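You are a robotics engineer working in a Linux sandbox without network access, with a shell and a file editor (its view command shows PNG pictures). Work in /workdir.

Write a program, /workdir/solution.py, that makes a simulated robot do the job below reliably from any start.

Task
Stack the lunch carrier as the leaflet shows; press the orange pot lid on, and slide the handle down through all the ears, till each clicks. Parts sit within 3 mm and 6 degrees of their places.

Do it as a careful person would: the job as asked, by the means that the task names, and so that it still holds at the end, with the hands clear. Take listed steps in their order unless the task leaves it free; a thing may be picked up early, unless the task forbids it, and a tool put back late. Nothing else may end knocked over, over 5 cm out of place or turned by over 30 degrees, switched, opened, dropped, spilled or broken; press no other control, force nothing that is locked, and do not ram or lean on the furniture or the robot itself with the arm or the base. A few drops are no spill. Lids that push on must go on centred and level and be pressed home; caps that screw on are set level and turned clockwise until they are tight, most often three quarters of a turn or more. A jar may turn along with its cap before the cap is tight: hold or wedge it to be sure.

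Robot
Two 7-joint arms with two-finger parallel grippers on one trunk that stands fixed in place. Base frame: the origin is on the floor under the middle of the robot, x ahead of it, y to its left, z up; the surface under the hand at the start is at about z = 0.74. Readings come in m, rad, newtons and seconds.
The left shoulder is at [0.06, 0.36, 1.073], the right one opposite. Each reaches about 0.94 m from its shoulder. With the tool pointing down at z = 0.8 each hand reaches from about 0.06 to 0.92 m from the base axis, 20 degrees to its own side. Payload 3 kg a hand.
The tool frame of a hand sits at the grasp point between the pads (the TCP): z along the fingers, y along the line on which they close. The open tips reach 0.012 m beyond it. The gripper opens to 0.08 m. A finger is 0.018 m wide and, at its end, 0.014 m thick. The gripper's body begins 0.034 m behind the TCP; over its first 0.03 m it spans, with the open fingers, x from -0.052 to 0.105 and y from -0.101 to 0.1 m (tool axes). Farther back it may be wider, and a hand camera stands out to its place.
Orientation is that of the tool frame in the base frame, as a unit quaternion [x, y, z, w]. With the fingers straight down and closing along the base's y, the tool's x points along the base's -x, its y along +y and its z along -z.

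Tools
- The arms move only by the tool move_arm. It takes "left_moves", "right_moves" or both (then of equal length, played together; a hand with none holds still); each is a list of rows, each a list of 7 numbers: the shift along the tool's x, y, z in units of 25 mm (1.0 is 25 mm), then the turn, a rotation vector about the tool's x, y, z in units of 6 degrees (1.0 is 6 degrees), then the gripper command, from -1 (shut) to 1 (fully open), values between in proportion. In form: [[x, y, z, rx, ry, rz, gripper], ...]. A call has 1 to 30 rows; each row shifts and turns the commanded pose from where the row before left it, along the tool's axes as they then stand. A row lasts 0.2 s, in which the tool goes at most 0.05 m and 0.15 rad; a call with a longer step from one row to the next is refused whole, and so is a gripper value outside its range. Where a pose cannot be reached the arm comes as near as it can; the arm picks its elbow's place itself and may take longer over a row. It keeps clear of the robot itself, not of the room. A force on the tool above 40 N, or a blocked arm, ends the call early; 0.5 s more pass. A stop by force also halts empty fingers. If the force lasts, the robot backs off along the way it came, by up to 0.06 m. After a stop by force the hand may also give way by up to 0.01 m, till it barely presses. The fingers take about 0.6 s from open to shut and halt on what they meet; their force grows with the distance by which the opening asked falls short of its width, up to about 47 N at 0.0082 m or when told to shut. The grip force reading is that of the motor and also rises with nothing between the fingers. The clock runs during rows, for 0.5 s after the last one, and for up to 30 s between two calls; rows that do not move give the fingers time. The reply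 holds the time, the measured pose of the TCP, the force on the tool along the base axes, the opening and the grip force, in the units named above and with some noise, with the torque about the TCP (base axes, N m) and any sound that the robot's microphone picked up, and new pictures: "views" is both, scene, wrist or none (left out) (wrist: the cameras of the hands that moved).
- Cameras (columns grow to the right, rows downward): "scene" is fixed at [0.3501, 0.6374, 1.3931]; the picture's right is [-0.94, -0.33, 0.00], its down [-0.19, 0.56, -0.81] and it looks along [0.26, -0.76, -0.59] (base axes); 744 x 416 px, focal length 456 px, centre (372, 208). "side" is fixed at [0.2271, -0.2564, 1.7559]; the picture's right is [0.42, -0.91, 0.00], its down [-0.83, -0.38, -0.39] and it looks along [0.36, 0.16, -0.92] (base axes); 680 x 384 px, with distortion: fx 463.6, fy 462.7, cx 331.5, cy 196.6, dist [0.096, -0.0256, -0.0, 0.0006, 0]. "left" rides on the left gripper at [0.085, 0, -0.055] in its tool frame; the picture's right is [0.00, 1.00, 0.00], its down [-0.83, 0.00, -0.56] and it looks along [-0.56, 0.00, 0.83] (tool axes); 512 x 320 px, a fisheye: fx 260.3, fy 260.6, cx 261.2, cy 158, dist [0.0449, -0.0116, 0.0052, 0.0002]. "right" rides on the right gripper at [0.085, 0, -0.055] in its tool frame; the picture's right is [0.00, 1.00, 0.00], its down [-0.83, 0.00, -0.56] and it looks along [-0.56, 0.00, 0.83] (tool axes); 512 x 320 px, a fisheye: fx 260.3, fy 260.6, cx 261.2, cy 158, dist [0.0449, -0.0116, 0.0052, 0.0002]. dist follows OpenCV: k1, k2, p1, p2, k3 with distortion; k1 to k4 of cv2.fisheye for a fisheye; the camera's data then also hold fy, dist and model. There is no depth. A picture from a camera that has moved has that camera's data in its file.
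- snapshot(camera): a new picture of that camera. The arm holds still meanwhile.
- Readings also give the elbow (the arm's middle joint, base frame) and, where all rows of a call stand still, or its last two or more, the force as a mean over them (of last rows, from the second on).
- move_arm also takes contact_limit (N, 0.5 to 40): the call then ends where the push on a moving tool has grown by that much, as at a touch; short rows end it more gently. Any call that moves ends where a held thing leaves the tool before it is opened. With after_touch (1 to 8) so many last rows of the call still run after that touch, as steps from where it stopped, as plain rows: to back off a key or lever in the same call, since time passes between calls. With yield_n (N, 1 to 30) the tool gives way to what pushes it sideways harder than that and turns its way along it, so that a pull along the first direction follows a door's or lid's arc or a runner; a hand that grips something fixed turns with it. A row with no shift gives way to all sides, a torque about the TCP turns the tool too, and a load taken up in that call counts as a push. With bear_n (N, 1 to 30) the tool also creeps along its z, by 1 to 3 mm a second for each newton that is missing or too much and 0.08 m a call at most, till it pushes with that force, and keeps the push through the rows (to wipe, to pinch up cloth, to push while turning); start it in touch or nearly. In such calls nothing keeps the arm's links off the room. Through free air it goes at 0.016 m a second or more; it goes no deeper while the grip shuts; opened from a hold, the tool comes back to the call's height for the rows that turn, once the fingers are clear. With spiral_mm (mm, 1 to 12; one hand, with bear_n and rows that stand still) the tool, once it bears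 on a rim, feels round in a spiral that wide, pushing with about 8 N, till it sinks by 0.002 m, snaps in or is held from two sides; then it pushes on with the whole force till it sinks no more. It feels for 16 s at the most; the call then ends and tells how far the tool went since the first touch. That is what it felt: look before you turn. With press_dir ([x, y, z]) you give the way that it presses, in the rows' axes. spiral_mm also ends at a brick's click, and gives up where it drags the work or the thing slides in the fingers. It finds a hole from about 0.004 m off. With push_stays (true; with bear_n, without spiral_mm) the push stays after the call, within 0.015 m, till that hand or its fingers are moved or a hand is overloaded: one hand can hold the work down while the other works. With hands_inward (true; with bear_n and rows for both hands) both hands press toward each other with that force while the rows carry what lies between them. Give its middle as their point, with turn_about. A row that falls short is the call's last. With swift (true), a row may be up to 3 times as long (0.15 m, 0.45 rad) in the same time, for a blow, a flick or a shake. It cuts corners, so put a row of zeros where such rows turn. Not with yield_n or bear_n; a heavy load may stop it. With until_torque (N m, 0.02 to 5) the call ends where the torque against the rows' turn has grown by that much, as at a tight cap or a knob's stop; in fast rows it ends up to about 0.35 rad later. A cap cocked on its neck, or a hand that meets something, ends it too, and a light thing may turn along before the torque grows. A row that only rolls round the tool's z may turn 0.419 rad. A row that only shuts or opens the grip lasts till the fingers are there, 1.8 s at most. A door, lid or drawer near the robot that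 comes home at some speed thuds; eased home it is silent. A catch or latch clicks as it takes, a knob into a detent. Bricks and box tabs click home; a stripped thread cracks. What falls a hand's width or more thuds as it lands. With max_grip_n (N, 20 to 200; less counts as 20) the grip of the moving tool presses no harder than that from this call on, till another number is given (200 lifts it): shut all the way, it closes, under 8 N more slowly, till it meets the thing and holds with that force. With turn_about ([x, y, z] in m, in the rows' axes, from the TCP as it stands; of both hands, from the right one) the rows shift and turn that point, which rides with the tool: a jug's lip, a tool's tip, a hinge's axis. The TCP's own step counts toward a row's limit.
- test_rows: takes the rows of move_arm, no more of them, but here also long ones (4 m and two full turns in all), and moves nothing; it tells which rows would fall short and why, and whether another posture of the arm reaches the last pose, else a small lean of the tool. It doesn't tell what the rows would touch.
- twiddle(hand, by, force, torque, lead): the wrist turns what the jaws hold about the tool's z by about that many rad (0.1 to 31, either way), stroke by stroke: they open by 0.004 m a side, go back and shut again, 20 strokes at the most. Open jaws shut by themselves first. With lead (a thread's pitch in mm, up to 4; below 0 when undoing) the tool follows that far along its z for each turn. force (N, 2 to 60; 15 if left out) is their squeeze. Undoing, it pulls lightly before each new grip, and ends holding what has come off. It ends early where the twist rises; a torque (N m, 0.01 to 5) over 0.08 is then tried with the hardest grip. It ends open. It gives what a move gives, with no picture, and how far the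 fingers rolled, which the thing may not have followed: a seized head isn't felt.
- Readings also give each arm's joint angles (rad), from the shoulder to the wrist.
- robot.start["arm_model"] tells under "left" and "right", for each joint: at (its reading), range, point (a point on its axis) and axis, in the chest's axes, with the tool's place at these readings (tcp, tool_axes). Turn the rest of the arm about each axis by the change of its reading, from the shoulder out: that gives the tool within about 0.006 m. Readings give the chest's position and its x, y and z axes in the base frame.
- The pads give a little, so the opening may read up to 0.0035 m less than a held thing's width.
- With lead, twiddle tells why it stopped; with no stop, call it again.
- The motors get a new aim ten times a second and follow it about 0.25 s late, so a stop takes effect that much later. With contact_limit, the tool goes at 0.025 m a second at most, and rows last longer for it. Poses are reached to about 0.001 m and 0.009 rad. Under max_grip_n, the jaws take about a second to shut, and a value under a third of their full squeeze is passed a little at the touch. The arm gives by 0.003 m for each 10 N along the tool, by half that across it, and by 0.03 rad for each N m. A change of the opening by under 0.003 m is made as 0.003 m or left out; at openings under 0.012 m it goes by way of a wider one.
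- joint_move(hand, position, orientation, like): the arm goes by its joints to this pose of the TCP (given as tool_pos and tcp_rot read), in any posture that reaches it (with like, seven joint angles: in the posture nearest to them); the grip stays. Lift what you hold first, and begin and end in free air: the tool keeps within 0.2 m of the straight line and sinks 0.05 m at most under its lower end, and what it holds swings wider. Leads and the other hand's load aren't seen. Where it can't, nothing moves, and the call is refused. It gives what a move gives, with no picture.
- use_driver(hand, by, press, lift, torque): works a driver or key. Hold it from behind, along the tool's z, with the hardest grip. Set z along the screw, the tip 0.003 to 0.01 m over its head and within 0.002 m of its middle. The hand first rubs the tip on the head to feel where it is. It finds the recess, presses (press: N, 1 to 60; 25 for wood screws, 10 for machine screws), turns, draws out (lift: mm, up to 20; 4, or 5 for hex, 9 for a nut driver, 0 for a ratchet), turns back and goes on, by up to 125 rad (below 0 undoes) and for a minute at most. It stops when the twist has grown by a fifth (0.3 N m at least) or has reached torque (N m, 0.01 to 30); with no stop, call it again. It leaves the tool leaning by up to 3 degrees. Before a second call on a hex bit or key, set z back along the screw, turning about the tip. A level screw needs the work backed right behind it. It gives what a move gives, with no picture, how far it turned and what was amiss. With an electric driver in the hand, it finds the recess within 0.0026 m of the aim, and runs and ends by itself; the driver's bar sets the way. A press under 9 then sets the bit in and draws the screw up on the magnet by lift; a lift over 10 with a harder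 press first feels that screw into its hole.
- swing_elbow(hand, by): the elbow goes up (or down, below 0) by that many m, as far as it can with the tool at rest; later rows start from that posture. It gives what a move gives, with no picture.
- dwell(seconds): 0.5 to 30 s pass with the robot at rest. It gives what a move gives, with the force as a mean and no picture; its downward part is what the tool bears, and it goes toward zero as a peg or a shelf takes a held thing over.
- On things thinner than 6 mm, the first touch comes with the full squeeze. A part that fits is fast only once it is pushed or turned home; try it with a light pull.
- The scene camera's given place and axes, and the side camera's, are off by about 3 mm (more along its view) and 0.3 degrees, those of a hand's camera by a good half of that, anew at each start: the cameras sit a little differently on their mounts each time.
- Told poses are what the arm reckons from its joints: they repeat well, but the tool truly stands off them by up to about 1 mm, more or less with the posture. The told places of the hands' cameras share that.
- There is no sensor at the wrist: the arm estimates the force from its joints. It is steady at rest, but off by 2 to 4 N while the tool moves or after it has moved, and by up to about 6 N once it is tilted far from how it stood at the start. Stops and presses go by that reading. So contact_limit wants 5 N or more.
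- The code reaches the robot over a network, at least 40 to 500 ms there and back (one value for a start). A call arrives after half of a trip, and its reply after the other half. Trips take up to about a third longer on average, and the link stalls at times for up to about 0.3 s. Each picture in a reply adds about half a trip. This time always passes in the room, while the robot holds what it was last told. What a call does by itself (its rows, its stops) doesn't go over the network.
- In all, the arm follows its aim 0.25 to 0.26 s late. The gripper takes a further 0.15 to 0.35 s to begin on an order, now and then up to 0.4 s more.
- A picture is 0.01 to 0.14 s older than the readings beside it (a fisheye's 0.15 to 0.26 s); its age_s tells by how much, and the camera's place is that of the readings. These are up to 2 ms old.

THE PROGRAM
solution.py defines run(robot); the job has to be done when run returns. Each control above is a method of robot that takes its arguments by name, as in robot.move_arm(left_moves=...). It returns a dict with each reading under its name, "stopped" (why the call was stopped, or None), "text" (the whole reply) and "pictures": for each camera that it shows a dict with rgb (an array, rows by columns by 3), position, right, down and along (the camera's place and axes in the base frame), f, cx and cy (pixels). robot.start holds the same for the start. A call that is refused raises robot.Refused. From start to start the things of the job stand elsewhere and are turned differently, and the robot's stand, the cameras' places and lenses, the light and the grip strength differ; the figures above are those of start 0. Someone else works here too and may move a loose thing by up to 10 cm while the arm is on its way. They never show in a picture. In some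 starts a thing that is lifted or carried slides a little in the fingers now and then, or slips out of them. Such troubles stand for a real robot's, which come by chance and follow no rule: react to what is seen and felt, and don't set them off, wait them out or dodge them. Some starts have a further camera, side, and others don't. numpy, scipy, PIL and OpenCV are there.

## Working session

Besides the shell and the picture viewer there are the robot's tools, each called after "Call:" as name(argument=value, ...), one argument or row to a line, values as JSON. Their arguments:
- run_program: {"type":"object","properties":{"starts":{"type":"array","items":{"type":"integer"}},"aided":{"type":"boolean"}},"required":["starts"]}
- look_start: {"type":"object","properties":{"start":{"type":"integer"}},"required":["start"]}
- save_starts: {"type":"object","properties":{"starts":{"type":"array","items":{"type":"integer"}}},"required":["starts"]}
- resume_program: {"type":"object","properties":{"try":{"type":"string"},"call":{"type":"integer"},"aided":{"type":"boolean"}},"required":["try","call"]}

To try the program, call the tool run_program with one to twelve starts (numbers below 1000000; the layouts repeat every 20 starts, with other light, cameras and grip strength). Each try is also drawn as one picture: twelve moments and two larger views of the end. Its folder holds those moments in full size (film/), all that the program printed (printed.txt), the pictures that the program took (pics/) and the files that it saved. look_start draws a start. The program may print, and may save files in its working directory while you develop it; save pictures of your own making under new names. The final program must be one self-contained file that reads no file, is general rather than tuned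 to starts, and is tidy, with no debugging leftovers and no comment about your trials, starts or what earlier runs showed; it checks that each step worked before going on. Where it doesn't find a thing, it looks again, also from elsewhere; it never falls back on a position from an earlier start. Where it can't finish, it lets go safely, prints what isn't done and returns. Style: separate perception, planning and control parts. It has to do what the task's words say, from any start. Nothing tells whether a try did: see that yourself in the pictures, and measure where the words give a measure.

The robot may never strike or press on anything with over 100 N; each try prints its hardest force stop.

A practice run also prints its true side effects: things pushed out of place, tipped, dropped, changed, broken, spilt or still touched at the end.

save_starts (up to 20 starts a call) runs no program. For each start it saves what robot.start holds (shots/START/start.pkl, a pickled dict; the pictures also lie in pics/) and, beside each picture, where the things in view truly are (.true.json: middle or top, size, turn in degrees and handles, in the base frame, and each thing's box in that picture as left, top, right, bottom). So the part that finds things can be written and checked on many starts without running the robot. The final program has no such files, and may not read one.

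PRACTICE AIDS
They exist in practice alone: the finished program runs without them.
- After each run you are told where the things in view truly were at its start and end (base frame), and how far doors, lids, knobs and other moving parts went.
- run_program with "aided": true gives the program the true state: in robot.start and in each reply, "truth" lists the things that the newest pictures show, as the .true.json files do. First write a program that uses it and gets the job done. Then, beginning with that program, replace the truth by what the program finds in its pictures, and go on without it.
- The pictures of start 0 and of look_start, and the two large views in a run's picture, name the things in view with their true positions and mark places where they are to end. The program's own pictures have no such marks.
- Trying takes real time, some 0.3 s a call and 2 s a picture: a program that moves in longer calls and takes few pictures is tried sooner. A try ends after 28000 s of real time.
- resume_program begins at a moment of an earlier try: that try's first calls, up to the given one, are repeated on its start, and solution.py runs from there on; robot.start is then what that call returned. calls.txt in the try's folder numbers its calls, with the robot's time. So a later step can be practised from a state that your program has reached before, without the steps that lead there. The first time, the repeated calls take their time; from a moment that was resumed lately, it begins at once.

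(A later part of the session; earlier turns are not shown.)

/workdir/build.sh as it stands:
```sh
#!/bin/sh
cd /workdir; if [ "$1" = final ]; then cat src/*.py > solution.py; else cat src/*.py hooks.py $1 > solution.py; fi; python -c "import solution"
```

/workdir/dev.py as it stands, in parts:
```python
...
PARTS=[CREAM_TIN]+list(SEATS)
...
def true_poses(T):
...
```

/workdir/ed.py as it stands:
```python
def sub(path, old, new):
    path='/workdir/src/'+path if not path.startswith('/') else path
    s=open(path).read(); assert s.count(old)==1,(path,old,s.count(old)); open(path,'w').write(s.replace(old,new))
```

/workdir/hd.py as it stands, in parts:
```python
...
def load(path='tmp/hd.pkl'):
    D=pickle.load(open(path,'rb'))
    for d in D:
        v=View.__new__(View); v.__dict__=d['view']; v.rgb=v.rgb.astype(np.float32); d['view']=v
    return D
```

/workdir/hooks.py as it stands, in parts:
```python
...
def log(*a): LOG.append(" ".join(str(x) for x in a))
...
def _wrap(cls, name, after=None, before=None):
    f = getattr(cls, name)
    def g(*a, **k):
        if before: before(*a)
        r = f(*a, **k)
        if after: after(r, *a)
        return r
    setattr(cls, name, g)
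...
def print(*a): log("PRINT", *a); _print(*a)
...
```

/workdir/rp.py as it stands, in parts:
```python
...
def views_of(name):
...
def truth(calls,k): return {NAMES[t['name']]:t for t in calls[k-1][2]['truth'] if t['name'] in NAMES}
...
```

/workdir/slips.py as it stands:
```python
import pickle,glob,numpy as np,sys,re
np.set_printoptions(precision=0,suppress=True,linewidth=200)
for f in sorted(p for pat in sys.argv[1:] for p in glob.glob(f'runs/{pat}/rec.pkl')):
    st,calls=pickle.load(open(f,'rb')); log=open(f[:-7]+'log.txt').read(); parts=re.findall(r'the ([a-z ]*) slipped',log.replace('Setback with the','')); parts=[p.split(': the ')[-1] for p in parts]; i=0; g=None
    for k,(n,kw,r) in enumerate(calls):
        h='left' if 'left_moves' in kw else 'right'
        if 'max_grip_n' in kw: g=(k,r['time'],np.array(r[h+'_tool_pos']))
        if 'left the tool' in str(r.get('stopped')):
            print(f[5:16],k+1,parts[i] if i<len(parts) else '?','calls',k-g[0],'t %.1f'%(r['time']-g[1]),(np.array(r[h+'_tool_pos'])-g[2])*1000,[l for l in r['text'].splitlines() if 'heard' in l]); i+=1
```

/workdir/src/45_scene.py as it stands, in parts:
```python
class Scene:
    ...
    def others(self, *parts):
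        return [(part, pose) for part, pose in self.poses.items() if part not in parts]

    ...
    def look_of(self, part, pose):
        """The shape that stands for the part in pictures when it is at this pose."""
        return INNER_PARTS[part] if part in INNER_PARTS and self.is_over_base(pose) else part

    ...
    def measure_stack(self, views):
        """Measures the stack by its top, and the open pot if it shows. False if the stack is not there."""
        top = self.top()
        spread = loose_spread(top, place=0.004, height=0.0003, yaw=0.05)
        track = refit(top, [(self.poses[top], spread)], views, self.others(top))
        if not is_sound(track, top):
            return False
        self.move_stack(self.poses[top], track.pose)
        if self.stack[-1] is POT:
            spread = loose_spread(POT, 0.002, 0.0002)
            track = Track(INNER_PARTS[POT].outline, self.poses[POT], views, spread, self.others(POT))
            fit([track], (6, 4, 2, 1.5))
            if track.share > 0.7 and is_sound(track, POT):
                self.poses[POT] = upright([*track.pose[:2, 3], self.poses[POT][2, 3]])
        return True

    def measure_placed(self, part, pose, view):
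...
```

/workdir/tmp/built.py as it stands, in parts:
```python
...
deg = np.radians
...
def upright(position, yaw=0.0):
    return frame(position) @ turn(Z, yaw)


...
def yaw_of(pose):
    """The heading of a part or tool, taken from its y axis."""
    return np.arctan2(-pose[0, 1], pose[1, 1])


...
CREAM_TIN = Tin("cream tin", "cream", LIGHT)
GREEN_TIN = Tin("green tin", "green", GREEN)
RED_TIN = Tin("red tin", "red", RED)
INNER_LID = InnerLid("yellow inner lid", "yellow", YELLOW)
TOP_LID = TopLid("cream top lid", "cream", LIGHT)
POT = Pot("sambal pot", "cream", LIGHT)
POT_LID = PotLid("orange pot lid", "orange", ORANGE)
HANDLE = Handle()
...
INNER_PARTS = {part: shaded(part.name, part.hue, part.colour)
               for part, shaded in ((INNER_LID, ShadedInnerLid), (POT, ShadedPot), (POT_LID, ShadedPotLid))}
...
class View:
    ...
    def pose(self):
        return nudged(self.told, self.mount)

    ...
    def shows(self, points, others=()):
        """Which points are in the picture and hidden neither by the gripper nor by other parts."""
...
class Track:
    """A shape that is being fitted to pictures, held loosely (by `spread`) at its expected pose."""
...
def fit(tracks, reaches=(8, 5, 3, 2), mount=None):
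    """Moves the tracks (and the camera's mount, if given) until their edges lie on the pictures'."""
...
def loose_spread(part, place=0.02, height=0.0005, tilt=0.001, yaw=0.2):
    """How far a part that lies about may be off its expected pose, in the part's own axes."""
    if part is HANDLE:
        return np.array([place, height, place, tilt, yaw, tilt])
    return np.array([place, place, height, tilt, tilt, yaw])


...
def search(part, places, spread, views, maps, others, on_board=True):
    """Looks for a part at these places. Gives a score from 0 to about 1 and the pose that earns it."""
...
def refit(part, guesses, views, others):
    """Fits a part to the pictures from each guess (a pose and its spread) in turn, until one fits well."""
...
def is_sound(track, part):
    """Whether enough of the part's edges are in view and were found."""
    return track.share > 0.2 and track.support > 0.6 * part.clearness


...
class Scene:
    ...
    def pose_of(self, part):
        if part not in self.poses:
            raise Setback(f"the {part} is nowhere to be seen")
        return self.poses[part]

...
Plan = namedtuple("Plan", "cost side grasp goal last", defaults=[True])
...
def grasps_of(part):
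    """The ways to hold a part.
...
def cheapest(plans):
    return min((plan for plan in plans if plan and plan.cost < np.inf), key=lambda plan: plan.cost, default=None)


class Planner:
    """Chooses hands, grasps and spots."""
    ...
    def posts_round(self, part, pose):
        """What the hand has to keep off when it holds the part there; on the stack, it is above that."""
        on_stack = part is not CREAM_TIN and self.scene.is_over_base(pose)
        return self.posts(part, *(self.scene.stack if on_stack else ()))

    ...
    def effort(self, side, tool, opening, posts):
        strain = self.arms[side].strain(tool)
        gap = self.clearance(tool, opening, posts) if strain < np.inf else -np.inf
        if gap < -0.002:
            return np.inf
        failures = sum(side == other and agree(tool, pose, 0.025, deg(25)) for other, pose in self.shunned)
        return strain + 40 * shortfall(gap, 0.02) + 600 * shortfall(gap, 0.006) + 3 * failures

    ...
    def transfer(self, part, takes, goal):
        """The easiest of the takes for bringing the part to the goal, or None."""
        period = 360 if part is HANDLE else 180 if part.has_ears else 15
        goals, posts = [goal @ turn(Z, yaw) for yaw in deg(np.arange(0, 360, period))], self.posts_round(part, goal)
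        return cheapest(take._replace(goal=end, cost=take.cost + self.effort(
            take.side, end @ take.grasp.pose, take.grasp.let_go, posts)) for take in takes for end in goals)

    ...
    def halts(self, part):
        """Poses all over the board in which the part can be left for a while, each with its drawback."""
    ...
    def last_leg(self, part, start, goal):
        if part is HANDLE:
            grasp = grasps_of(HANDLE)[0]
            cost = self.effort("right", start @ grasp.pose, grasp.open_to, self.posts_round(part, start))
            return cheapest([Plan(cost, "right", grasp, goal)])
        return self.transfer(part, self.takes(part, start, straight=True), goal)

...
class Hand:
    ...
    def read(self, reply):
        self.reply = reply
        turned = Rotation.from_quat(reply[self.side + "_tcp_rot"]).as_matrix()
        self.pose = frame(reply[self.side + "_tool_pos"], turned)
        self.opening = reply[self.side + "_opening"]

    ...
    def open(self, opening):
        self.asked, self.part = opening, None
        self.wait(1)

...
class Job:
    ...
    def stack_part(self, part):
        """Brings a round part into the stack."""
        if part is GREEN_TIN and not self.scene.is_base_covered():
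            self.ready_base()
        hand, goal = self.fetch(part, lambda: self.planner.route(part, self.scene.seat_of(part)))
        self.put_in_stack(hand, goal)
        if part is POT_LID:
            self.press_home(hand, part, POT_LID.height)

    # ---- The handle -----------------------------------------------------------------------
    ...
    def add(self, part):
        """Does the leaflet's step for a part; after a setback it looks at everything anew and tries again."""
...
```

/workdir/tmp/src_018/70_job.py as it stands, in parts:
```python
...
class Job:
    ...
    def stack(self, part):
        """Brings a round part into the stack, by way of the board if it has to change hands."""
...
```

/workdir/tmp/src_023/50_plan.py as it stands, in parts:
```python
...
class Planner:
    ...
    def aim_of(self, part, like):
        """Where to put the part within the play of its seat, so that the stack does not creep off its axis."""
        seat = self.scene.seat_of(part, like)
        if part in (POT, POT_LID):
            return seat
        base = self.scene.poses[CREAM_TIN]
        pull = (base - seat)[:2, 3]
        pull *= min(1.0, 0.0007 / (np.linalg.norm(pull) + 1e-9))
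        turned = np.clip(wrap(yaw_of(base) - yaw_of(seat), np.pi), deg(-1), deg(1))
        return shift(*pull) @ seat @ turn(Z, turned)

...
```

```bash
cd /workdir && cat > t35.py <<'E'
"""logged offsets from the base against the truth"""
from rp import *
import re
R={}
for name in sorted(os.path.basename(p) for pat in sys.argv[1:] for p in glob.glob('runs/'+pat)):
    st,calls=pickle.load(open(f'runs/{name}/rec.pkl','rb')); L=open(f'runs/{name}/log.txt').read().splitlines(); k=0; prev=None
    for l in L:
        m=re.search(r'#(\d+)',l)
        if m: k=int(m.group(1))
        m=re.match(r'\s*seated\? (.*) True \[(.*)\] from base \[(.*)\]',l)
        if m and m.group(1) in('green tin','red tin','cream top lid'):
            T=truth(calls,k); part=[p for p in PARTS if str(p)==m.group(1)][0]
            if part in T and CREAM_TIN in T:
                stage='held' if calls[k-1][2].get(('left' if 'left_moves' in calls[k-1][1] else 'right')+'_grasp_force',0)>10 else 'free'
                R.setdefault((m.group(1),stage),[]).append(np.r_[np.array(m.group(3).split(),float)[:2],(np.array(T[part]['centre'])-T[CREAM_TIN]['centre'])[:2]*1000])
for key,r in R.items():
    r=np.array(r); print(key,len(r),'est sd',r[:,:2].std(0),'true sd',r[:,2:].std(0),'diff mean',(r[:,:2]-r[:,2:]).mean(0),'sd',(r[:,:2]-r[:,2:]).std(0))
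E
python t35.py '021_*' '023_*' '024_*'
```

```text
('green tin', 'held') 22 est sd [0.51 0.36] true sd [0.62 0.56] diff mean [-0.01 -0.03] sd [0.46 0.54]
('green tin', 'free') 22 est sd [0.65 0.43] true sd [0.71 0.56] diff mean [0.01 0.07] sd [0.48 0.55]
('red tin', 'held') 18 est sd [0.53 0.4 ] true sd [0.68 1.17] diff mean [0.39 0.38] sd [0.62 1.11]
('red tin', 'free') 18 est sd [0.61 0.46] true sd [0.6  1.17] diff mean [0.25 0.42] sd [0.64 1.07]
('cream top lid', 'held') 16 est sd [0.37 0.44] true sd [0.75 0.93] diff mean [0.62 0.54] sd [0.92 0.97]
('cream top lid', 'free') 16 est sd [0.59 0.48] true sd [0.83 0.93] diff mean [0.54 0.45] sd [0.94 0.95]
```

```bash
cd /workdir && cat > t36.py <<'E'
"""true offsets from the base along a run"""
from rp import *
import re
for name in sorted(os.path.basename(p) for pat in sys.argv[1:] for p in glob.glob('runs/'+pat)):
    st,calls=pickle.load(open(f'runs/{name}/rec.pkl','rb')); L=open(f'runs/{name}/log.txt').read().splitlines(); k=0; out=[]
    for l in L:
        m=re.search(r'#(\d+)',l)
        if m: k=int(m.group(1))
        m=re.match(r'\s*seated\? (.*) True \[(.*)\] from base \[(.*)\]',l)
        if m and m.group(1) in('green tin','red tin','cream top lid','yellow inner lid','sambal pot'):
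            ks=[j for j in range(k,min(k+8,len(calls))) if calls[j-1][2].get('pictures')]
            T=truth(calls,ks[0]); 
            if CREAM_TIN not in T: continue
            o=lambda p:'%d,%d'%tuple(np.round((np.array(T[p]['centre'])-T[CREAM_TIN]['centre'])[:2]*1000)) if p in T else '?'
            e=np.array(m.group(3).split(),float)
            s=m.group(1)[:3]+' est %.1f,%.1f'%tuple(e[:2])+' g '+o(GREEN_TIN)+(' r '+o(RED_TIN) if m.group(1)[:3] in('red','sam','cre') else '')
            if out and out[-1][:3]==s[:3]: out[-1]=s
            else: out.append(s)
    print(name[4:],' | '.join(out))
E
python t36.py '021_*' '023_*' '024_start[46]'
```

```text
start11 gre est 0.5,-0.6 g 1,0 | yel est -0.6,-0.5 g 1,0 | red est -0.4,-0.1 g 0,0 r -1,1 | sam est -0.6,-0.1 g 0,0 r -1,1 | cre est -0.0,-0.0 g 1,0 r -1,1
start15 gre est -1.4,0.9 g -1,1 | yel est -0.8,0.9 g -1,1 | red est -1.3,0.8 g -1,1 r -1,0 | sam est -2.7,0.6 g -1,1 r -2,0 | cre est -1.2,0.5 g -1,1 r -2,0
start16 gre est -0.4,-0.3 g 0,0 | yel est -0.6,-0.8 g 0,0 | red est -0.5,-0.4 g -1,0 r -1,0 | sam est -0.8,-0.7 g -1,0 r -1,0 | cre est -0.3,-0.3 g 0,0 r -1,0
start17 gre est -0.4,0.7 g 0,0 | yel est -0.6,-0.5 g 0,0 | red est -0.2,-0.3 g 0,-1 r 0,-2 | sam est 0.0,-0.8 g 0,-1 r 0,-2 | cre est 0.9,0.1 g 0,-1 r 0,-2
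start18 gre est -0.1,0.4 g -1,0 | yel est 0.6,-0.1 g -1,0 | red est -0.8,-0.4 g -1,0 r -1,-2 | sam est -0.9,0.1 g -1,0 r -1,-2 | cre est 0.8,-0.0 g -1,0 r -1,-1
start19 gre est -0.4,-0.6 g 0,0 | yel est -0.8,-0.9 g 0,0 | red est -0.8,-0.7 g 0,0 r 0,0 | sam est -0.4,-1.3 g 0,0 r -1,0 | cre est 0.0,0.3 g 0,0 r 0,0
start47 gre est 0.3,-0.5 g 0,0 | yel est 0.3,-0.8 g 0,0 | red est 0.2,-0.2 g 0,0 r 0,0 | sam est 0.1,0.0 g 0,0 r -1,1 | cre est 0.7,-1.1 g 0,0 r -1,1
start49 gre est 0.5,-0.0 g 0,1 | yel est -0.7,-0.7 g 0,1 | red est -0.0,-0.1 g 0,1 r 0,0 | sam est -0.1,0.2 g 0,1 r 0,0 | cre est -0.1,0.2 g 0,1 r 0,0
start50 gre est -1.0,-0.1 g -1,-1 | yel est -0.8,-0.0 g -1,-1 | red est -0.8,-0.4 g 0,-2 r 0,-2 | sam est -0.9,-0.0 g 0,-2 r 0,-2 | cre est 0.3,0.4 g 0,-2 r 1,-2
start53 gre est 1.0,0.5 g 0,1 | yel est 0.4,-0.5 g 0,1 | red est 0.4,0.4 g 0,1 r 0,0 | sam est 0.6,0.3 g 0,1 r 0,0 | cre est 0.2,1.0 g 1,1 r 0,0
start10 gre est 1.6,0.1 g 2,-1 | yel est 0.8,-0.3 g 1,-1 | red est 1.2,-0.6 g 1,-1 r 0,-1 | sam est 1.1,-1.1 g 1,-1 r 0,-2 | cre est 1.2,-0.1 g 0,-1 r -1,-1
start12 gre est 0.6,0.4 g 0,0 | yel est -0.2,0.1 g 0,-2 | red est 0.2,-0.6 g 0,-2 r 0,-3 | sam est 0.5,-0.3 g 0,-2 r 0,-2 | cre est -0.1,-0.2 g 0,-2 r 0,-2
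start13 gre est 0.3,0.6 g 0,0 | yel est 0.4,-0.2 g -1,1 | red est -0.2,0.4 g -1,1 r -1,1 | sam est -0.4,-0.2 g -1,1 r -1,1 | cre est 0.8,-0.2 g -1,1 r -1,0
start4 gre est 0.4,0.4 g 0,0 | yel est 0.4,0.4 g 0,0 | red est -0.0,0.1 g 0,0 r 0,0 | sam est -1.0,-0.2 g 0,0 r -1,-1
start6 gre est 0.2,-0.2 g 0,0 | yel est -0.5,0.1 g 0,0 | red est -0.7,-1.0 g 0,0 r 0,0 | sam est -2.0,-2.2 g 0,0 r -1,-1
```

```bash
cd /workdir && cat > t37.py <<'E'
"""can the base be measured under the stack?"""
from rp import *
import re
R={}
rng=np.random.default_rng(0)
for name in sorted(os.path.basename(p) for pat in sys.argv[1:] for p in glob.glob('runs/'+pat)):
    calls,view=views_of(name); L=open(f'runs/{name}/log.txt').read().splitlines(); cur=None; seen=set(); mode=None
    for l in L:
        m=re.match(r'#\d+ add (.*)',l)
        if m: cur=m.group(1)
        m=re.match(r'#\d+ (\w+)',l)
        if m: mode=m.group(1)
        m=re.match(r'\s+fit #(\d+) (green tin|red tin|cream top lid) .* z ([\d.]+)',l)
        if not m or m.group(2)==cur or mode not in('put_in_stack','look_at_stack'): continue
        k=int(m.group(1))
        if k in seen: continue
        seen.add(k); v=view(k); P=true_poses({t['name']:t for t in calls[k-1][2]['truth']})
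        top=[p for p in PARTS if str(p)==m.group(2)][0]
        if CREAM_TIN not in P or top not in P: continue
        oth=lambda p:[(q,x) for q,x in P.items() if q is not p and q is not HANDLE]
        t=refit(top,[(P[top],loose_spread(top,place=0.004,height=0.0003,yaw=0.05))],[v],oth(top))
        g=upright([*t.pose[:2,3],0.752],yaw_of(P[CREAM_TIN]))
        b=Track(CREAM_TIN.edges,g,[v],loose_spread(CREAM_TIN,0.0015,0.0002,yaw=0.02),oth(CREAM_TIN)); fit([b],(4,3,2,1.5))
        a=(g-v.pose)[:3,3]*[1,1,0]; a/=np.linalg.norm(a); B=np.array([a,np.cross(Z,a)])
        R.setdefault(cur,[]).append(np.r_[b.support,b.share,B@((t.pose-b.pose)-(P[top]-P[CREAM_TIN]))[:3,3]*1000,B@(P[top]-P[CREAM_TIN])[:3,3]*1000])
for key,r in R.items():
    r=np.array(r); print(key,len(r),'mean',r.mean(0),'sd',r.std(0))
E
python t37.py '021_*' '023_*'
```

```text
yellow inner lid 34 mean [ 0.59  0.38  0.11 -0.05  0.09 -0.03] sd [0.07 0.07 0.42 0.33 0.79 0.78]
red tin 49 mean [ 0.82  0.45  0.09  0.08  0.17 -0.14] sd [0.09 0.04 0.41 0.49 0.88 0.91]
sambal pot 32 mean [ 0.64  0.25  0.33  0.18 -0.31 -0.62] sd [0.07 0.03 0.4  0.62 0.57 1.25]
orange pot lid 34 mean [ 0.69  0.27  0.43 -0.02 -0.66 -0.31] sd [0.08 0.04 0.61 0.6  0.64 1.24]
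cream top lid 48 mean [ 0.67  0.26  0.14 -0.03 -0.58 -0.43] sd [0.07 0.04 0.57 0.62 0.75 1.04]
handle 14 mean [ 0.65  0.25  0.27  0.39 -0.12 -0.42] sd [0.07 0.04 0.39 0.77 0.7  1.02]
```

```bash
cd /workdir && cat > tmp/e1.py <<'E'
import sys; sys.path.insert(0,'/workdir')
from ed import sub
sub('45_scene.py','''        """Measures the stack by its top, and the open pot if it shows. False if the stack is not there."""''','''        """Measures the stack by its top, and where its base and the open pot sit. False if it is not there."""''')
sub('45_scene.py','''        if self.stack[-1] is POT:
            spread = loose_spread(POT, 0.002, 0.0002)
            track = Track(INNER_PARTS[POT].outline, self.poses[POT], views, spread, self.others(POT))
            fit([track], (6, 4, 2, 1.5))
            if track.share > 0.7 and is_sound(track, POT):
                self.poses[POT] = upright([*track.pose[:2, 3], self.poses[POT][2, 3]])
        return True
''','''        if top is not CREAM_TIN:
            self.measure_offset(CREAM_TIN, views, least_share=0.2)
        if self.stack[-1] is POT:
            self.measure_offset(POT, views, least_share=0.7)
        return True

    def measure_offset(self, part, views, least_share):
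        """Measures where a stacked part sits within its play, if that share of it is in view."""
        pose = self.poses[part]
        look = self.look_of(part, pose)
        track = Track(look.edges, pose, views, loose_spread(part, 0.0015, 0.0002, yaw=0.02), self.others(part))
        fit([track], (5, 3, 2, 1.5))
        if track.share > least_share and is_sound(track, look):
            self.poses[part] = upright([*track.pose[:2, 3], pose[2, 3]], yaw_of(pose))
''')
sub('50_plan.py','''        if part in (POT, POT_LID):
            return seat
        base''','''        if part is POT_LID:
            return seat
        base''')
sub('50_plan.py','''0.0007 / (np''','''0.0008 / (np''')
E
python tmp/e1.py; ./build.sh
```

```text
(no output)
```

Call:
run_program(
  starts=[112,113,114,115,116,117,118,119,120,121,122,123],
)

```text
start 112: the program ran to its end; ended at 381 s after 212 calls; force stops 0; side effects: none; picture: runs/026_start112/film.png
truly, at the start (base frame, m): cream rice tin middle [0.542, -0.201, 0.779], turned -176.0 degrees; green vegetable tin middle [0.585, 0.02, 0.779], turned -90.0 degrees; yellow inner lid middle [0.585, 0.175, 0.761], turned -90.0 degrees; red tempeh tin middle [0.393, -0.005, 0.779], turned -26.0 degrees; sambal pot middle [0.428, -0.15, 0.766], turned -172.0 degrees; cream top lid middle [0.358, 0.243, 0.768], turned 73.0 degrees; orange pot lid middle [0.421, -0.218, 0.757], turned 6.0 degrees; strap handle middle [0.51, -0.41, 0.76], turned -90.0 degrees; grey work board middle [0.5, -0.18, 0.746], turned -90.0 degrees
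truly, at the end (base frame, m): cream rice tin middle [0.56, -0.201, 0.779], turned 176.0 degrees; green vegetable tin middle [0.559, -0.201, 0.827], turned 176.0 degrees; yellow inner lid middle [0.561, -0.201, 0.836], turned -94.0 degrees; red tempeh tin middle [0.559, -0.202, 0.875], turned -4.0 degrees; sambal pot middle [0.559, -0.201, 0.868], turned -134.0 degrees; cream top lid middle [0.56, -0.202, 0.912], turned 57.0 degrees; orange pot lid middle [0.559, -0.201, 0.88], turned -1.0 degrees; strap handle middle [0.56, -0.201, 0.877], turned 176.0 degrees
The carrier is stacked; pot lid and handle clicked.

start 113: the program ran to its end; ended at 466 s after 255 calls; force stops 0; side effects: none; picture: runs/026_start113/film.png
truly, at the start (base frame, m): cream rice tin middle [0.68, -0.157, 0.779], turned 107.0 degrees; green vegetable tin middle [0.691, 0.067, 0.779], turned -90.0 degrees; yellow inner lid middle [0.691, 0.222, 0.761], turned -90.0 degrees; red tempeh tin middle [0.512, 0.039, 0.779], turned 148.0 degrees; sambal pot middle [0.505, -0.102, 0.766], turned -90.0 degrees; cream top lid middle [0.521, 0.282, 0.768], turned -36.0 degrees; orange pot lid middle [0.521, -0.223, 0.757], turned -150.0 degrees; strap handle middle [0.614, -0.363, 0.76], turned -90.0 degrees; grey work board middle [0.605, -0.132, 0.746], turned -90.0 degrees; lunch carrier leaflet middle [0.896, 0.169, 0.873], turned -91.0 degrees
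truly, at the end (base frame, m): cream rice tin middle [0.64, -0.151, 0.779], turned 176.0 degrees; green vegetable tin middle [0.64, -0.151, 0.827], turned 177.0 degrees; yellow inner lid middle [0.641, -0.151, 0.836], turned -107.0 degrees; red tempeh tin middle [0.64, -0.151, 0.875], turned 176.0 degrees; sambal pot middle [0.639, -0.151, 0.868], turned -52.0 degrees; cream top lid middle [0.64, -0.15, 0.912], turned -53.0 degrees; orange pot lid middle [0.639, -0.151, 0.88], turned 178.0 degrees; strap handle middle [0.64, -0.151, 0.877], turned 176.0 degrees
Setback with the green tin: the cream tin is not where it was.
Setback with the handle: the handle slipped out of the fingers.
The carrier is stacked; pot lid and handle clicked.

start 114: the program ran to its end; ended at 533 s after 297 calls; force stops 0; side effects: none; picture: runs/026_start114/film.png
truly, at the start (base frame, m): cream rice tin middle [0.752, -0.187, 0.779], turned -88.0 degrees; green vegetable tin middle [0.727, 0.001, 0.779], turned -89.0 degrees; yellow inner lid middle [0.759, 0.159, 0.761], turned -165.0 degrees; red tempeh tin middle [0.54, 0.0, 0.779], turned -110.0 degrees; sambal pot middle [0.616, -0.205, 0.766], turned 152.0 degrees; cream top lid middle [0.518, 0.179, 0.768], turned -67.0 degrees; orange pot lid middle [0.557, -0.272, 0.757], turned -178.0 degrees; strap handle middle [0.66, -0.43, 0.76], turned -89.0 degrees; grey work board middle [0.646, -0.2, 0.746], turned -89.0 degrees
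truly, at the end (base frame, m): cream rice tin middle [0.759, -0.175, 0.779], turned -5.0 degrees; green vegetable tin middle [0.759, -0.175, 0.827], turned -5.0 degrees; yellow inner lid middle [0.759, -0.175, 0.836], turned -139.0 degrees; red tempeh tin middle [0.758, -0.175, 0.875], turned 174.0 degrees; sambal pot middle [0.758, -0.175, 0.868], turned 146.0 degrees; cream top lid middle [0.759, -0.174, 0.912], turned -101.0 degrees; orange pot lid middle [0.758, -0.175, 0.88], turned -169.0 degrees; strap handle middle [0.759, -0.175, 0.877], turned 174.0 degrees
Setback with the green tin: the cream tin slipped out of the fingers.
Setback with the cream top lid: the cream top lid has moved.
Setback with the cream top lid: the cream top lid slipped out of the fingers.
The carrier is stacked; pot lid and handle clicked.

start 115: the program ran to its end; ended at 418 s after 236 calls; force stops 0; side effects: none; picture: runs/026_start115/film.png
truly, at the start (base frame, m): cream rice tin middle [0.645, -0.121, 0.779], turned -175.0 degrees; green vegetable tin middle [0.721, 0.06, 0.779], turned -84.0 degrees; yellow inner lid middle [0.675, 0.215, 0.761], turned -88.0 degrees; red tempeh tin middle [0.479, 0.032, 0.779], turned -93.0 degrees; sambal pot middle [0.527, -0.102, 0.766], turned 16.0 degrees; cream top lid middle [0.516, 0.232, 0.768], turned -54.0 degrees; orange pot lid middle [0.503, -0.205, 0.757], turned -88.0 degrees; strap handle middle [0.618, -0.372, 0.76], turned -88.0 degrees; grey work board middle [0.601, -0.142, 0.746], turned -88.0 degrees
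truly, at the end (base frame, m): cream rice tin middle [0.67, -0.119, 0.779], turned 175.0 degrees; green vegetable tin middle [0.67, -0.119, 0.827], turned -5.0 degrees; yellow inner lid middle [0.67, -0.119, 0.836], turned -103.0 degrees; red tempeh tin middle [0.67, -0.12, 0.875], turned 175.0 degrees; sambal pot middle [0.669, -0.12, 0.868], turned 22.0 degrees; cream top lid middle [0.67, -0.12, 0.912], turned -72.0 degrees; orange pot lid middle [0.669, -0.12, 0.88], turned -96.0 degrees; strap handle middle [0.67, -0.119, 0.877], turned 175.0 degrees
Setback with the sambal pot: the sambal pot slipped out of the fingers.
The carrier is stacked; pot lid and handle clicked.

start 116: the program ran to its end; ended at 492 s after 249 calls; force stops 0; side effects: none; picture: runs/026_start116/film.png
truly, at the start (base frame, m): cream rice tin middle [0.674, -0.21, 0.779], turned -93.0 degrees; green vegetable tin middle [0.643, 0.028, 0.779], turned -91.0 degrees; yellow inner lid middle [0.646, 0.183, 0.761], turned -91.0 degrees; red tempeh tin middle [0.501, 0.012, 0.779], turned -74.0 degrees; sambal pot middle [0.496, -0.144, 0.766], turned -11.0 degrees; cream top lid middle [0.446, 0.189, 0.768], turned -4.0 degrees; orange pot lid middle [0.501, -0.225, 0.757], turned 93.0 degrees; strap handle middle [0.559, -0.401, 0.76], turned -91.0 degrees; lunch carrier leaflet middle [0.861, 0.117, 0.873], turned -88.0 degrees; grey work board middle [0.554, -0.17, 0.746], turned -91.0 degrees
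truly, at the end (base frame, m): cream rice tin middle [0.673, -0.211, 0.779], turned 175.0 degrees; green vegetable tin middle [0.673, -0.211, 0.827], turned 175.0 degrees; yellow inner lid middle [0.672, -0.211, 0.836], turned -106.0 degrees; red tempeh tin middle [0.674, -0.211, 0.875], turned -5.0 degrees; sambal pot middle [0.673, -0.212, 0.868], turned -32.0 degrees; cream top lid middle [0.673, -0.212, 0.912], turned -21.0 degrees; orange pot lid middle [0.673, -0.212, 0.88], turned 91.0 degrees; strap handle middle [0.673, -0.211, 0.877], turned 175.0 degrees
Setback with the green tin: the cream tin slipped out of the fingers.
Setback with the yellow inner lid: the yellow inner lid has moved.
The carrier is stacked; pot lid and handle clicked.

start 117: the program ran to its end; ended at 427 s after 233 calls; force stops 0; side effects: none; picture: runs/026_start117/film.png
truly, at the start (base frame, m): cream rice tin middle [0.742, -0.134, 0.779], turned 87.0 degrees; green vegetable tin middle [0.747, 0.024, 0.779], turned -90.0 degrees; yellow inner lid middle [0.748, 0.179, 0.761], turned -90.0 degrees; red tempeh tin middle [0.534, -0.015, 0.779], turned 114.0 degrees; sambal pot middle [0.587, -0.161, 0.766], turned -50.0 degrees; cream top lid middle [0.524, 0.204, 0.768], turned 69.0 degrees; orange pot lid middle [0.664, -0.266, 0.757], turned 63.0 degrees; strap handle middle [0.671, -0.406, 0.76], turned -90.0 degrees; grey work board middle [0.662, -0.176, 0.746], turned -90.0 degrees
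truly, at the end (base frame, m): cream rice tin middle [0.74, -0.138, 0.779], turned 175.0 degrees; green vegetable tin middle [0.74, -0.138, 0.827], turned -5.0 degrees; yellow inner lid middle [0.74, -0.139, 0.836], turned -82.0 degrees; red tempeh tin middle [0.74, -0.138, 0.875], turned 175.0 degrees; sambal pot middle [0.74, -0.139, 0.868], turned -56.0 degrees; cream top lid middle [0.74, -0.139, 0.912], turned 51.0 degrees; orange pot lid middle [0.74, -0.139, 0.88], turned 27.0 degrees; strap handle middle [0.74, -0.138, 0.877], turned 174.0 degrees
The carrier is stacked; pot lid and handle clicked.

start 118: the program ran to its end; ended at 435 s after 214 calls; force stops 0; side effects: none; picture: runs/026_start118/film.png
truly, at the start (base frame, m): cream rice tin middle [0.618, -0.178, 0.779], turned 91.0 degrees; green vegetable tin middle [0.641, 0.014, 0.779], turned -178.0 degrees; yellow inner lid middle [0.632, 0.181, 0.761], turned -90.0 degrees; red tempeh tin middle [0.427, 0.035, 0.779], turned -19.0 degrees; sambal pot middle [0.504, -0.08, 0.766], turned -101.0 degrees; cream top lid middle [0.445, 0.221, 0.768], turned -137.0 degrees; orange pot lid middle [0.495, -0.26, 0.757], turned 35.0 degrees; strap handle middle [0.556, -0.404, 0.76], turned -90.0 degrees; lunch carrier leaflet middle [0.866, 0.09, 0.873], turned -88.0 degrees; grey work board middle [0.547, -0.174, 0.746], turned -90.0 degrees
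truly, at the end (base frame, m): cream rice tin middle [0.616, -0.178, 0.779], turned 176.0 degrees; green vegetable tin middle [0.616, -0.179, 0.827], turned 176.0 degrees; yellow inner lid middle [0.615, -0.178, 0.836], turned -95.0 degrees; red tempeh tin middle [0.616, -0.178, 0.875], turned -5.0 degrees; sambal pot middle [0.617, -0.179, 0.868], turned -77.0 degrees; cream top lid middle [0.616, -0.178, 0.912], turned -156.0 degrees; orange pot lid middle [0.617, -0.179, 0.88], turned -16.0 degrees; strap handle middle [0.616, -0.178, 0.877], turned 176.0 degrees
The carrier is stacked; pot lid and handle clicked.

start 119: the program ran to its end; ended at 392 s after 217 calls; force stops 0; side effects: none; picture: runs/026_start119/film.png
truly, at the start (base frame, m): cream rice tin middle [0.64, -0.08, 0.779], turned -90.0 degrees; green vegetable tin middle [0.68, 0.096, 0.779], turned -86.0 degrees; yellow inner lid middle [0.685, 0.275, 0.761], turned -90.0 degrees; red tempeh tin middle [0.463, 0.171, 0.779], turned -107.0 degrees; sambal pot middle [0.536, -0.046, 0.766], turned -2.0 degrees; cream top lid middle [0.543, 0.346, 0.768], turned 157.0 degrees; orange pot lid middle [0.545, -0.14, 0.757], turned -11.0 degrees; strap handle middle [0.61, -0.31, 0.76], turned -90.0 degrees; lunch carrier leaflet middle [0.897, 0.166, 0.873], turned -93.0 degrees; grey work board middle [0.6, -0.08, 0.746], turned -90.0 degrees
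truly, at the end (base frame, m): cream rice tin middle [0.68, -0.079, 0.779], turned -4.0 degrees; green vegetable tin middle [0.68, -0.08, 0.827], turned -4.0 degrees; yellow inner lid middle [0.68, -0.079, 0.836], turned -107.0 degrees; red tempeh tin middle [0.679, -0.08, 0.875], turned 174.0 degrees; sambal pot middle [0.679, -0.08, 0.868], turned 21.0 degrees; cream top lid middle [0.68, -0.079, 0.912], turned 139.0 degrees; orange pot lid middle [0.679, -0.08, 0.88], turned -18.0 degrees; strap handle middle [0.68, -0.079, 0.877], turned 175.0 degrees
The carrier is stacked; pot lid and handle clicked.

start 120: the program ran to its end; ended at 418 s after 229 calls; force stops 0; side effects: none; picture: runs/026_start120/film.png
truly, at the start (base frame, m): cream rice tin middle [0.686, -0.252, 0.779], turned 72.0 degrees; green vegetable tin middle [0.676, 0.013, 0.779], turned -90.0 degrees; yellow inner lid middle [0.709, 0.178, 0.761], turned -18.0 degrees; red tempeh tin middle [0.456, 0.009, 0.779], turned 86.0 degrees; sambal pot middle [0.564, -0.122, 0.766], turned 119.0 degrees; cream top lid middle [0.491, 0.218, 0.768], turned 180.0 degrees; orange pot lid middle [0.563, -0.28, 0.757], turned 32.0 degrees; strap handle middle [0.598, -0.417, 0.76], turned -90.0 degrees; grey work board middle [0.59, -0.187, 0.746], turned -90.0 degrees
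truly, at the end (base frame, m): cream rice tin middle [0.7, -0.25, 0.779], turned -5.0 degrees; green vegetable tin middle [0.699, -0.249, 0.827], turned 175.0 degrees; yellow inner lid middle [0.7, -0.25, 0.836], turned 4.0 degrees; red tempeh tin middle [0.699, -0.251, 0.875], turned -6.0 degrees; sambal pot middle [0.7, -0.25, 0.868], turned 114.0 degrees; cream top lid middle [0.699, -0.25, 0.912], turned 161.0 degrees; orange pot lid middle [0.7, -0.25, 0.88], turned 42.0 degrees; strap handle middle [0.7, -0.25, 0.877], turned 174.0 degrees
The carrier is stacked; pot lid and handle clicked.

start 121: the program ran to its end; ended at 402 s after 220 calls; force stops 0; side effects: none; picture: runs/026_start121/film.png
truly, at the start (base frame, m): cream rice tin middle [0.656, -0.118, 0.779], turned -10.0 degrees; green vegetable tin middle [0.646, 0.122, 0.779], turned -90.0 degrees; yellow inner lid middle [0.647, 0.277, 0.761], turned -90.0 degrees; red tempeh tin middle [0.468, 0.104, 0.779], turned -95.0 degrees; sambal pot middle [0.531, -0.029, 0.766], turned 118.0 degrees; cream top lid middle [0.442, 0.287, 0.768], turned 143.0 degrees; orange pot lid middle [0.492, -0.159, 0.757], turned 143.0 degrees; strap handle middle [0.569, -0.308, 0.76], turned -90.0 degrees; lunch carrier leaflet middle [0.911, 0.154, 0.873], turned -94.0 degrees; grey work board middle [0.56, -0.078, 0.746], turned -90.0 degrees
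truly, at the end (base frame, m): cream rice tin middle [0.656, -0.118, 0.779], turned -10.0 degrees; green vegetable tin middle [0.657, -0.118, 0.827], turned 171.0 degrees; yellow inner lid middle [0.656, -0.118, 0.836], turned -112.0 degrees; red tempeh tin middle [0.656, -0.118, 0.875], turned 171.0 degrees; sambal pot middle [0.656, -0.119, 0.868], turned 124.0 degrees; cream top lid middle [0.656, -0.118, 0.912], turned 122.0 degrees; orange pot lid middle [0.656, -0.119, 0.88], turned 126.0 degrees; strap handle middle [0.656, -0.118, 0.877], turned 171.0 degrees
Setback with the orange pot lid: the fingers missed the orange pot lid.
The carrier is stacked; pot lid and handle clicked.

start 122: the program ran to its end; ended at 482 s after 246 calls; force stops 0; side effects: none; picture: runs/026_start122/film.png
truly, at the start (base frame, m): cream rice tin middle [0.544, -0.288, 0.779], turned 88.0 degrees; green vegetable tin middle [0.577, -0.019, 0.779], turned -91.0 degrees; yellow inner lid middle [0.578, 0.136, 0.761], turned -91.0 degrees; red tempeh tin middle [0.372, 0.012, 0.779], turned -167.0 degrees; sambal pot middle [0.418, -0.168, 0.766], turned -55.0 degrees; cream top lid middle [0.352, 0.191, 0.768], turned -30.0 degrees; orange pot lid middle [0.423, -0.262, 0.757], turned 34.0 degrees; strap handle middle [0.497, -0.449, 0.76], turned -91.0 degrees; grey work board middle [0.49, -0.219, 0.746], turned -91.0 degrees; lunch carrier leaflet middle [0.852, 0.022, 0.873], turned -83.0 degrees
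truly, at the end (base frame, m): cream rice tin middle [0.561, -0.289, 0.779], turned 175.0 degrees; green vegetable tin middle [0.56, -0.289, 0.827], turned 175.0 degrees; yellow inner lid middle [0.56, -0.289, 0.836], turned -94.0 degrees; red tempeh tin middle [0.56, -0.29, 0.875], turned 176.0 degrees; sambal pot middle [0.559, -0.29, 0.868], turned -66.0 degrees; cream top lid middle [0.56, -0.29, 0.912], turned -42.0 degrees; orange pot lid middle [0.559, -0.29, 0.88], turned 61.0 degrees; strap handle middle [0.561, -0.289, 0.877], turned 176.0 degrees
Setback with the cream top lid: the cream top lid slipped out of the fingers.
The carrier is stacked; pot lid and handle clicked.

start 123: the program ran to its end; ended at 425 s after 213 calls; force stops 0; side effects: none; picture: runs/026_start123/film.png
truly, at the start (base frame, m): cream rice tin middle [0.59, -0.18, 0.779], turned -90.0 degrees; green vegetable tin middle [0.635, 0.02, 0.779], turned -90.0 degrees; yellow inner lid middle [0.635, 0.175, 0.761], turned -90.0 degrees; red tempeh tin middle [0.472, 0.0, 0.779], turned 93.0 degrees; sambal pot middle [0.491, -0.111, 0.766], turned -107.0 degrees; cream top lid middle [0.47, 0.26, 0.767], turned -115.0 degrees; orange pot lid middle [0.492, -0.23, 0.757], turned 135.0 degrees; strap handle middle [0.56, -0.41, 0.76], turned -90.0 degrees; grey work board middle [0.55, -0.18, 0.746], turned -90.0 degrees; lunch carrier leaflet middle [0.9, 0.07, 0.873], turned -85.0 degrees
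truly, at the end (base frame, m): cream rice tin middle [0.621, -0.17, 0.779], turned -4.0 degrees; green vegetable tin middle [0.62, -0.17, 0.827], turned 175.0 degrees; yellow inner lid middle [0.621, -0.17, 0.836], turned -95.0 degrees; red tempeh tin middle [0.62, -0.169, 0.875], turned -5.0 degrees; sambal pot middle [0.621, -0.169, 0.868], turned -84.0 degrees; cream top lid middle [0.62, -0.169, 0.912], turned -132.0 degrees; orange pot lid middle [0.621, -0.169, 0.88], turned 128.0 degrees; strap handle middle [0.621, -0.17, 0.877], turned 175.0 degrees
The carrier is stacked; pot lid and handle clicked.
```

View /workdir/runs/026_start119/film.png

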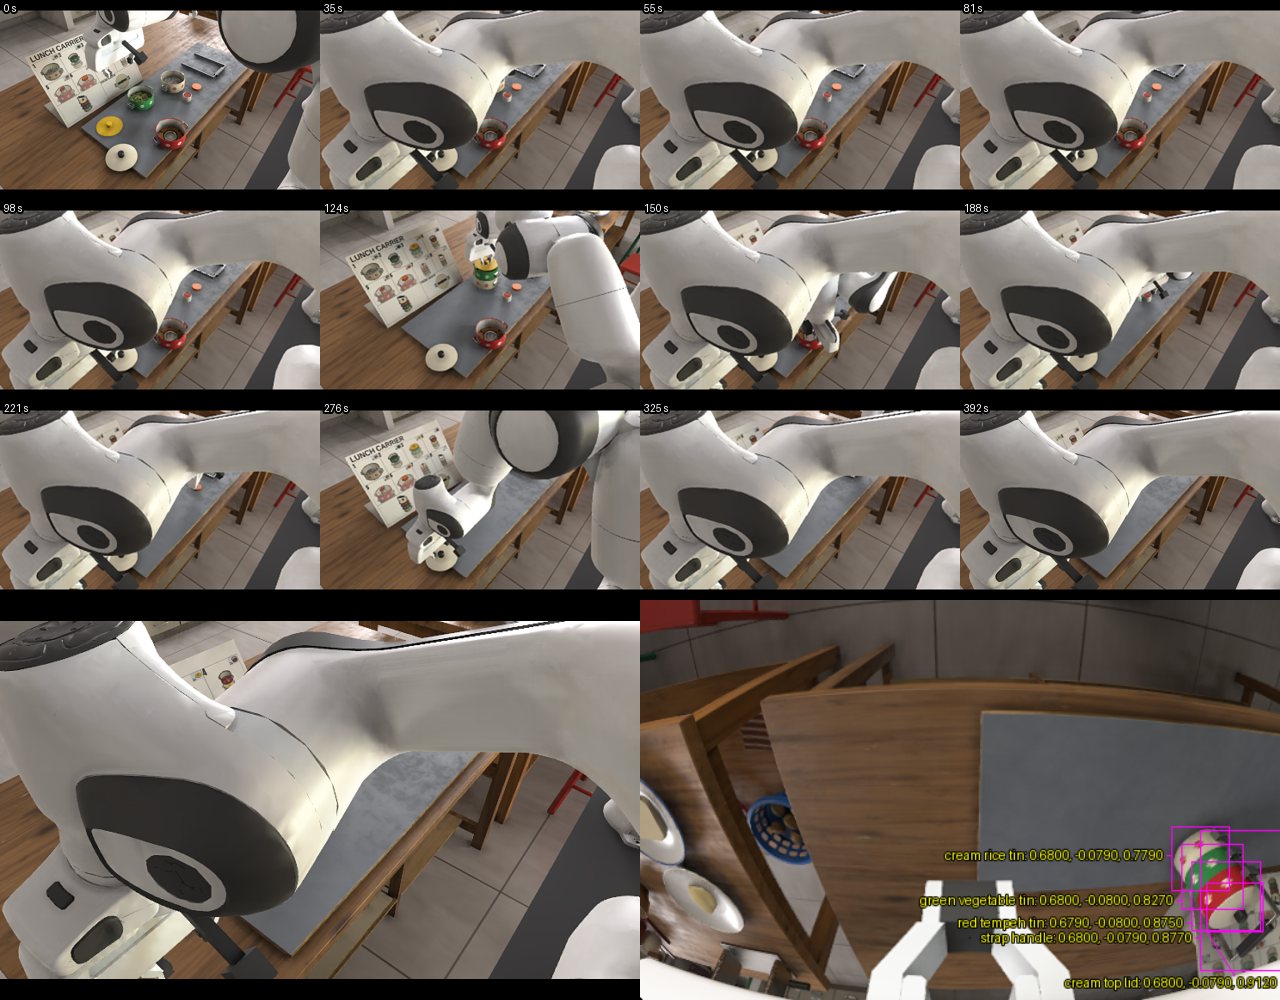

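```bash
cd /workdir && python slips.py '026_*'; ls runs/026_start119/film; sed -n '/add orange/,/PRINT/p' runs/026_start121/log.txt | cut -c1-130; grep -A8 "PRINT Setback" runs/026_start121/log.txt | cut -c1-130
```

```text
026_start11 204 handle calls 3 t 4.7 [ -2.  -0. 263.] ['heard: thud']
026_start11 22 cream tin calls 4 t 5.1 [ 43. -12.  95.] []
026_start11 223 cream top lid calls 3 t 3.2 [ 0.  0. 99.] []
026_start11 106 sambal pot calls 3 t 3.7 [ 0. -0. 98.] []
026_start11 20 cream tin calls 2 t 2.6 [-1. -1. 24.] []
026_start12 171 cream top lid calls 3 t 4.1 [ 0.  0. 97.] []
00_0s.png
01_35s.png
02_55s.png
03_81s.png
04_98s.png
05_124s.png
06_150s.png
07_188s.png
08_221s.png
09_276s.png
10_325s.png
11_392s.png
#102 add orange pot lid
   route orange pot lid 0.0 right last lean 0 [ 655.6 -118.5  875.4]
     fit #106 orange pot lid sup 0.99 sh 1.00 g [0] d [ 1.  -0.6  0.3  0.  -0.  -0. ] z 751.8
#106 take right orange pot lid
   feel #107 False [ 0.4  0.4  0.2  0.  -0.1 -0.3] F [-0.2, -0.7, -0.8] z 795.4
     fit #108 orange pot lid sup 0.94 sh 1.00 g [0] d [-0.1  0.2  0.  -0.   0.  -0. ] z 751.5
   feel #110 False [-0.3 -0.1 -0.2  0.   0.3  0.1] F [0.5, -0.5, -1.7] z 765.5
   shut 0.0 0.1
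PRINT Setback with the orange pot lid: the fingers missed the orange pot lid.
PRINT Setback with the orange pot lid: the fingers missed the orange pot lid.
#113 free_hands
#115 survey
     fit #125 red tin sup 0.88 sh 1.00 g [0] d [-1.7  0.2 -1.2  0.   0.   0.3] z 846.6
     search orange pot lid 0.68 {} [ 573.7 -191.2  751.4]
   found level 751.5 missing []
   route orange pot lid 2.9 right last lean 0 [ 655.6 -118.5  875.4]
     fit #129 orange pot lid sup 0.99 sh 1.00 g [0] d [ 0.8 -0.4  0.3  0.  -0.   0. ] z 751.8
#129 take right orange pot lid
```

```bash
cd /workdir && cp -r src tmp/src_026 && cat > force_c.py <<'E'

# ---- dev: each small part is first relayed with a leaning grasp, the handle by a halt ----
DONE = set()
_route0 = Planner.route
def _route(s, part, goal):
    if part in (INNER_LID, POT, POT_LID, TOP_LID, HANDLE) and part not in DONE:
        start = s.scene.pose_of(part); posts = s.posts_round(part, start)
        seed = int(abs(s.scene.board[:, 0, 0].sum()) * 1e3) + len(DONE)
        for k in range(4):
            if part is HANDLE:
                takes = s.takes(part, start); takes = [takes[(seed + k) % len(takes)]]
            else:
                lean = deg([-15, -26, 25, 40][(seed + k) % 4])
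                takes = [cheapest([Plan(s.effort(side, start @ g.pose, g.open_to, posts), side, g, start) for g in grasps_of(part) if g.lean == lean]) for side in s.arms]
                takes = [t for t in takes if t]
            plans = []
            for halt, drawback in s.halts(part)[:30]:
                first = s.transfer(part, takes, halt); second = first and s.last_leg(part, halt, goal)
                if second: plans.append(first._replace(cost=first.cost + second.cost + drawback, last=False))
            if cheapest(plans):
                r = cheapest(plans); log("   FORCED route", part, r.side, "lean %.0f" % np.degrees(r.grasp.lean), r.grasp.pose[:3, 3] * 1000, r.goal[:3, 3] * 1000); return r
    return _route0(s, part, goal)
Planner.route = _route
_wrap(Job, "take", lambda r, s, hand, part, grasp: DONE.add(part))
E
./build.sh force_c.py
```

```text
(no output)
```

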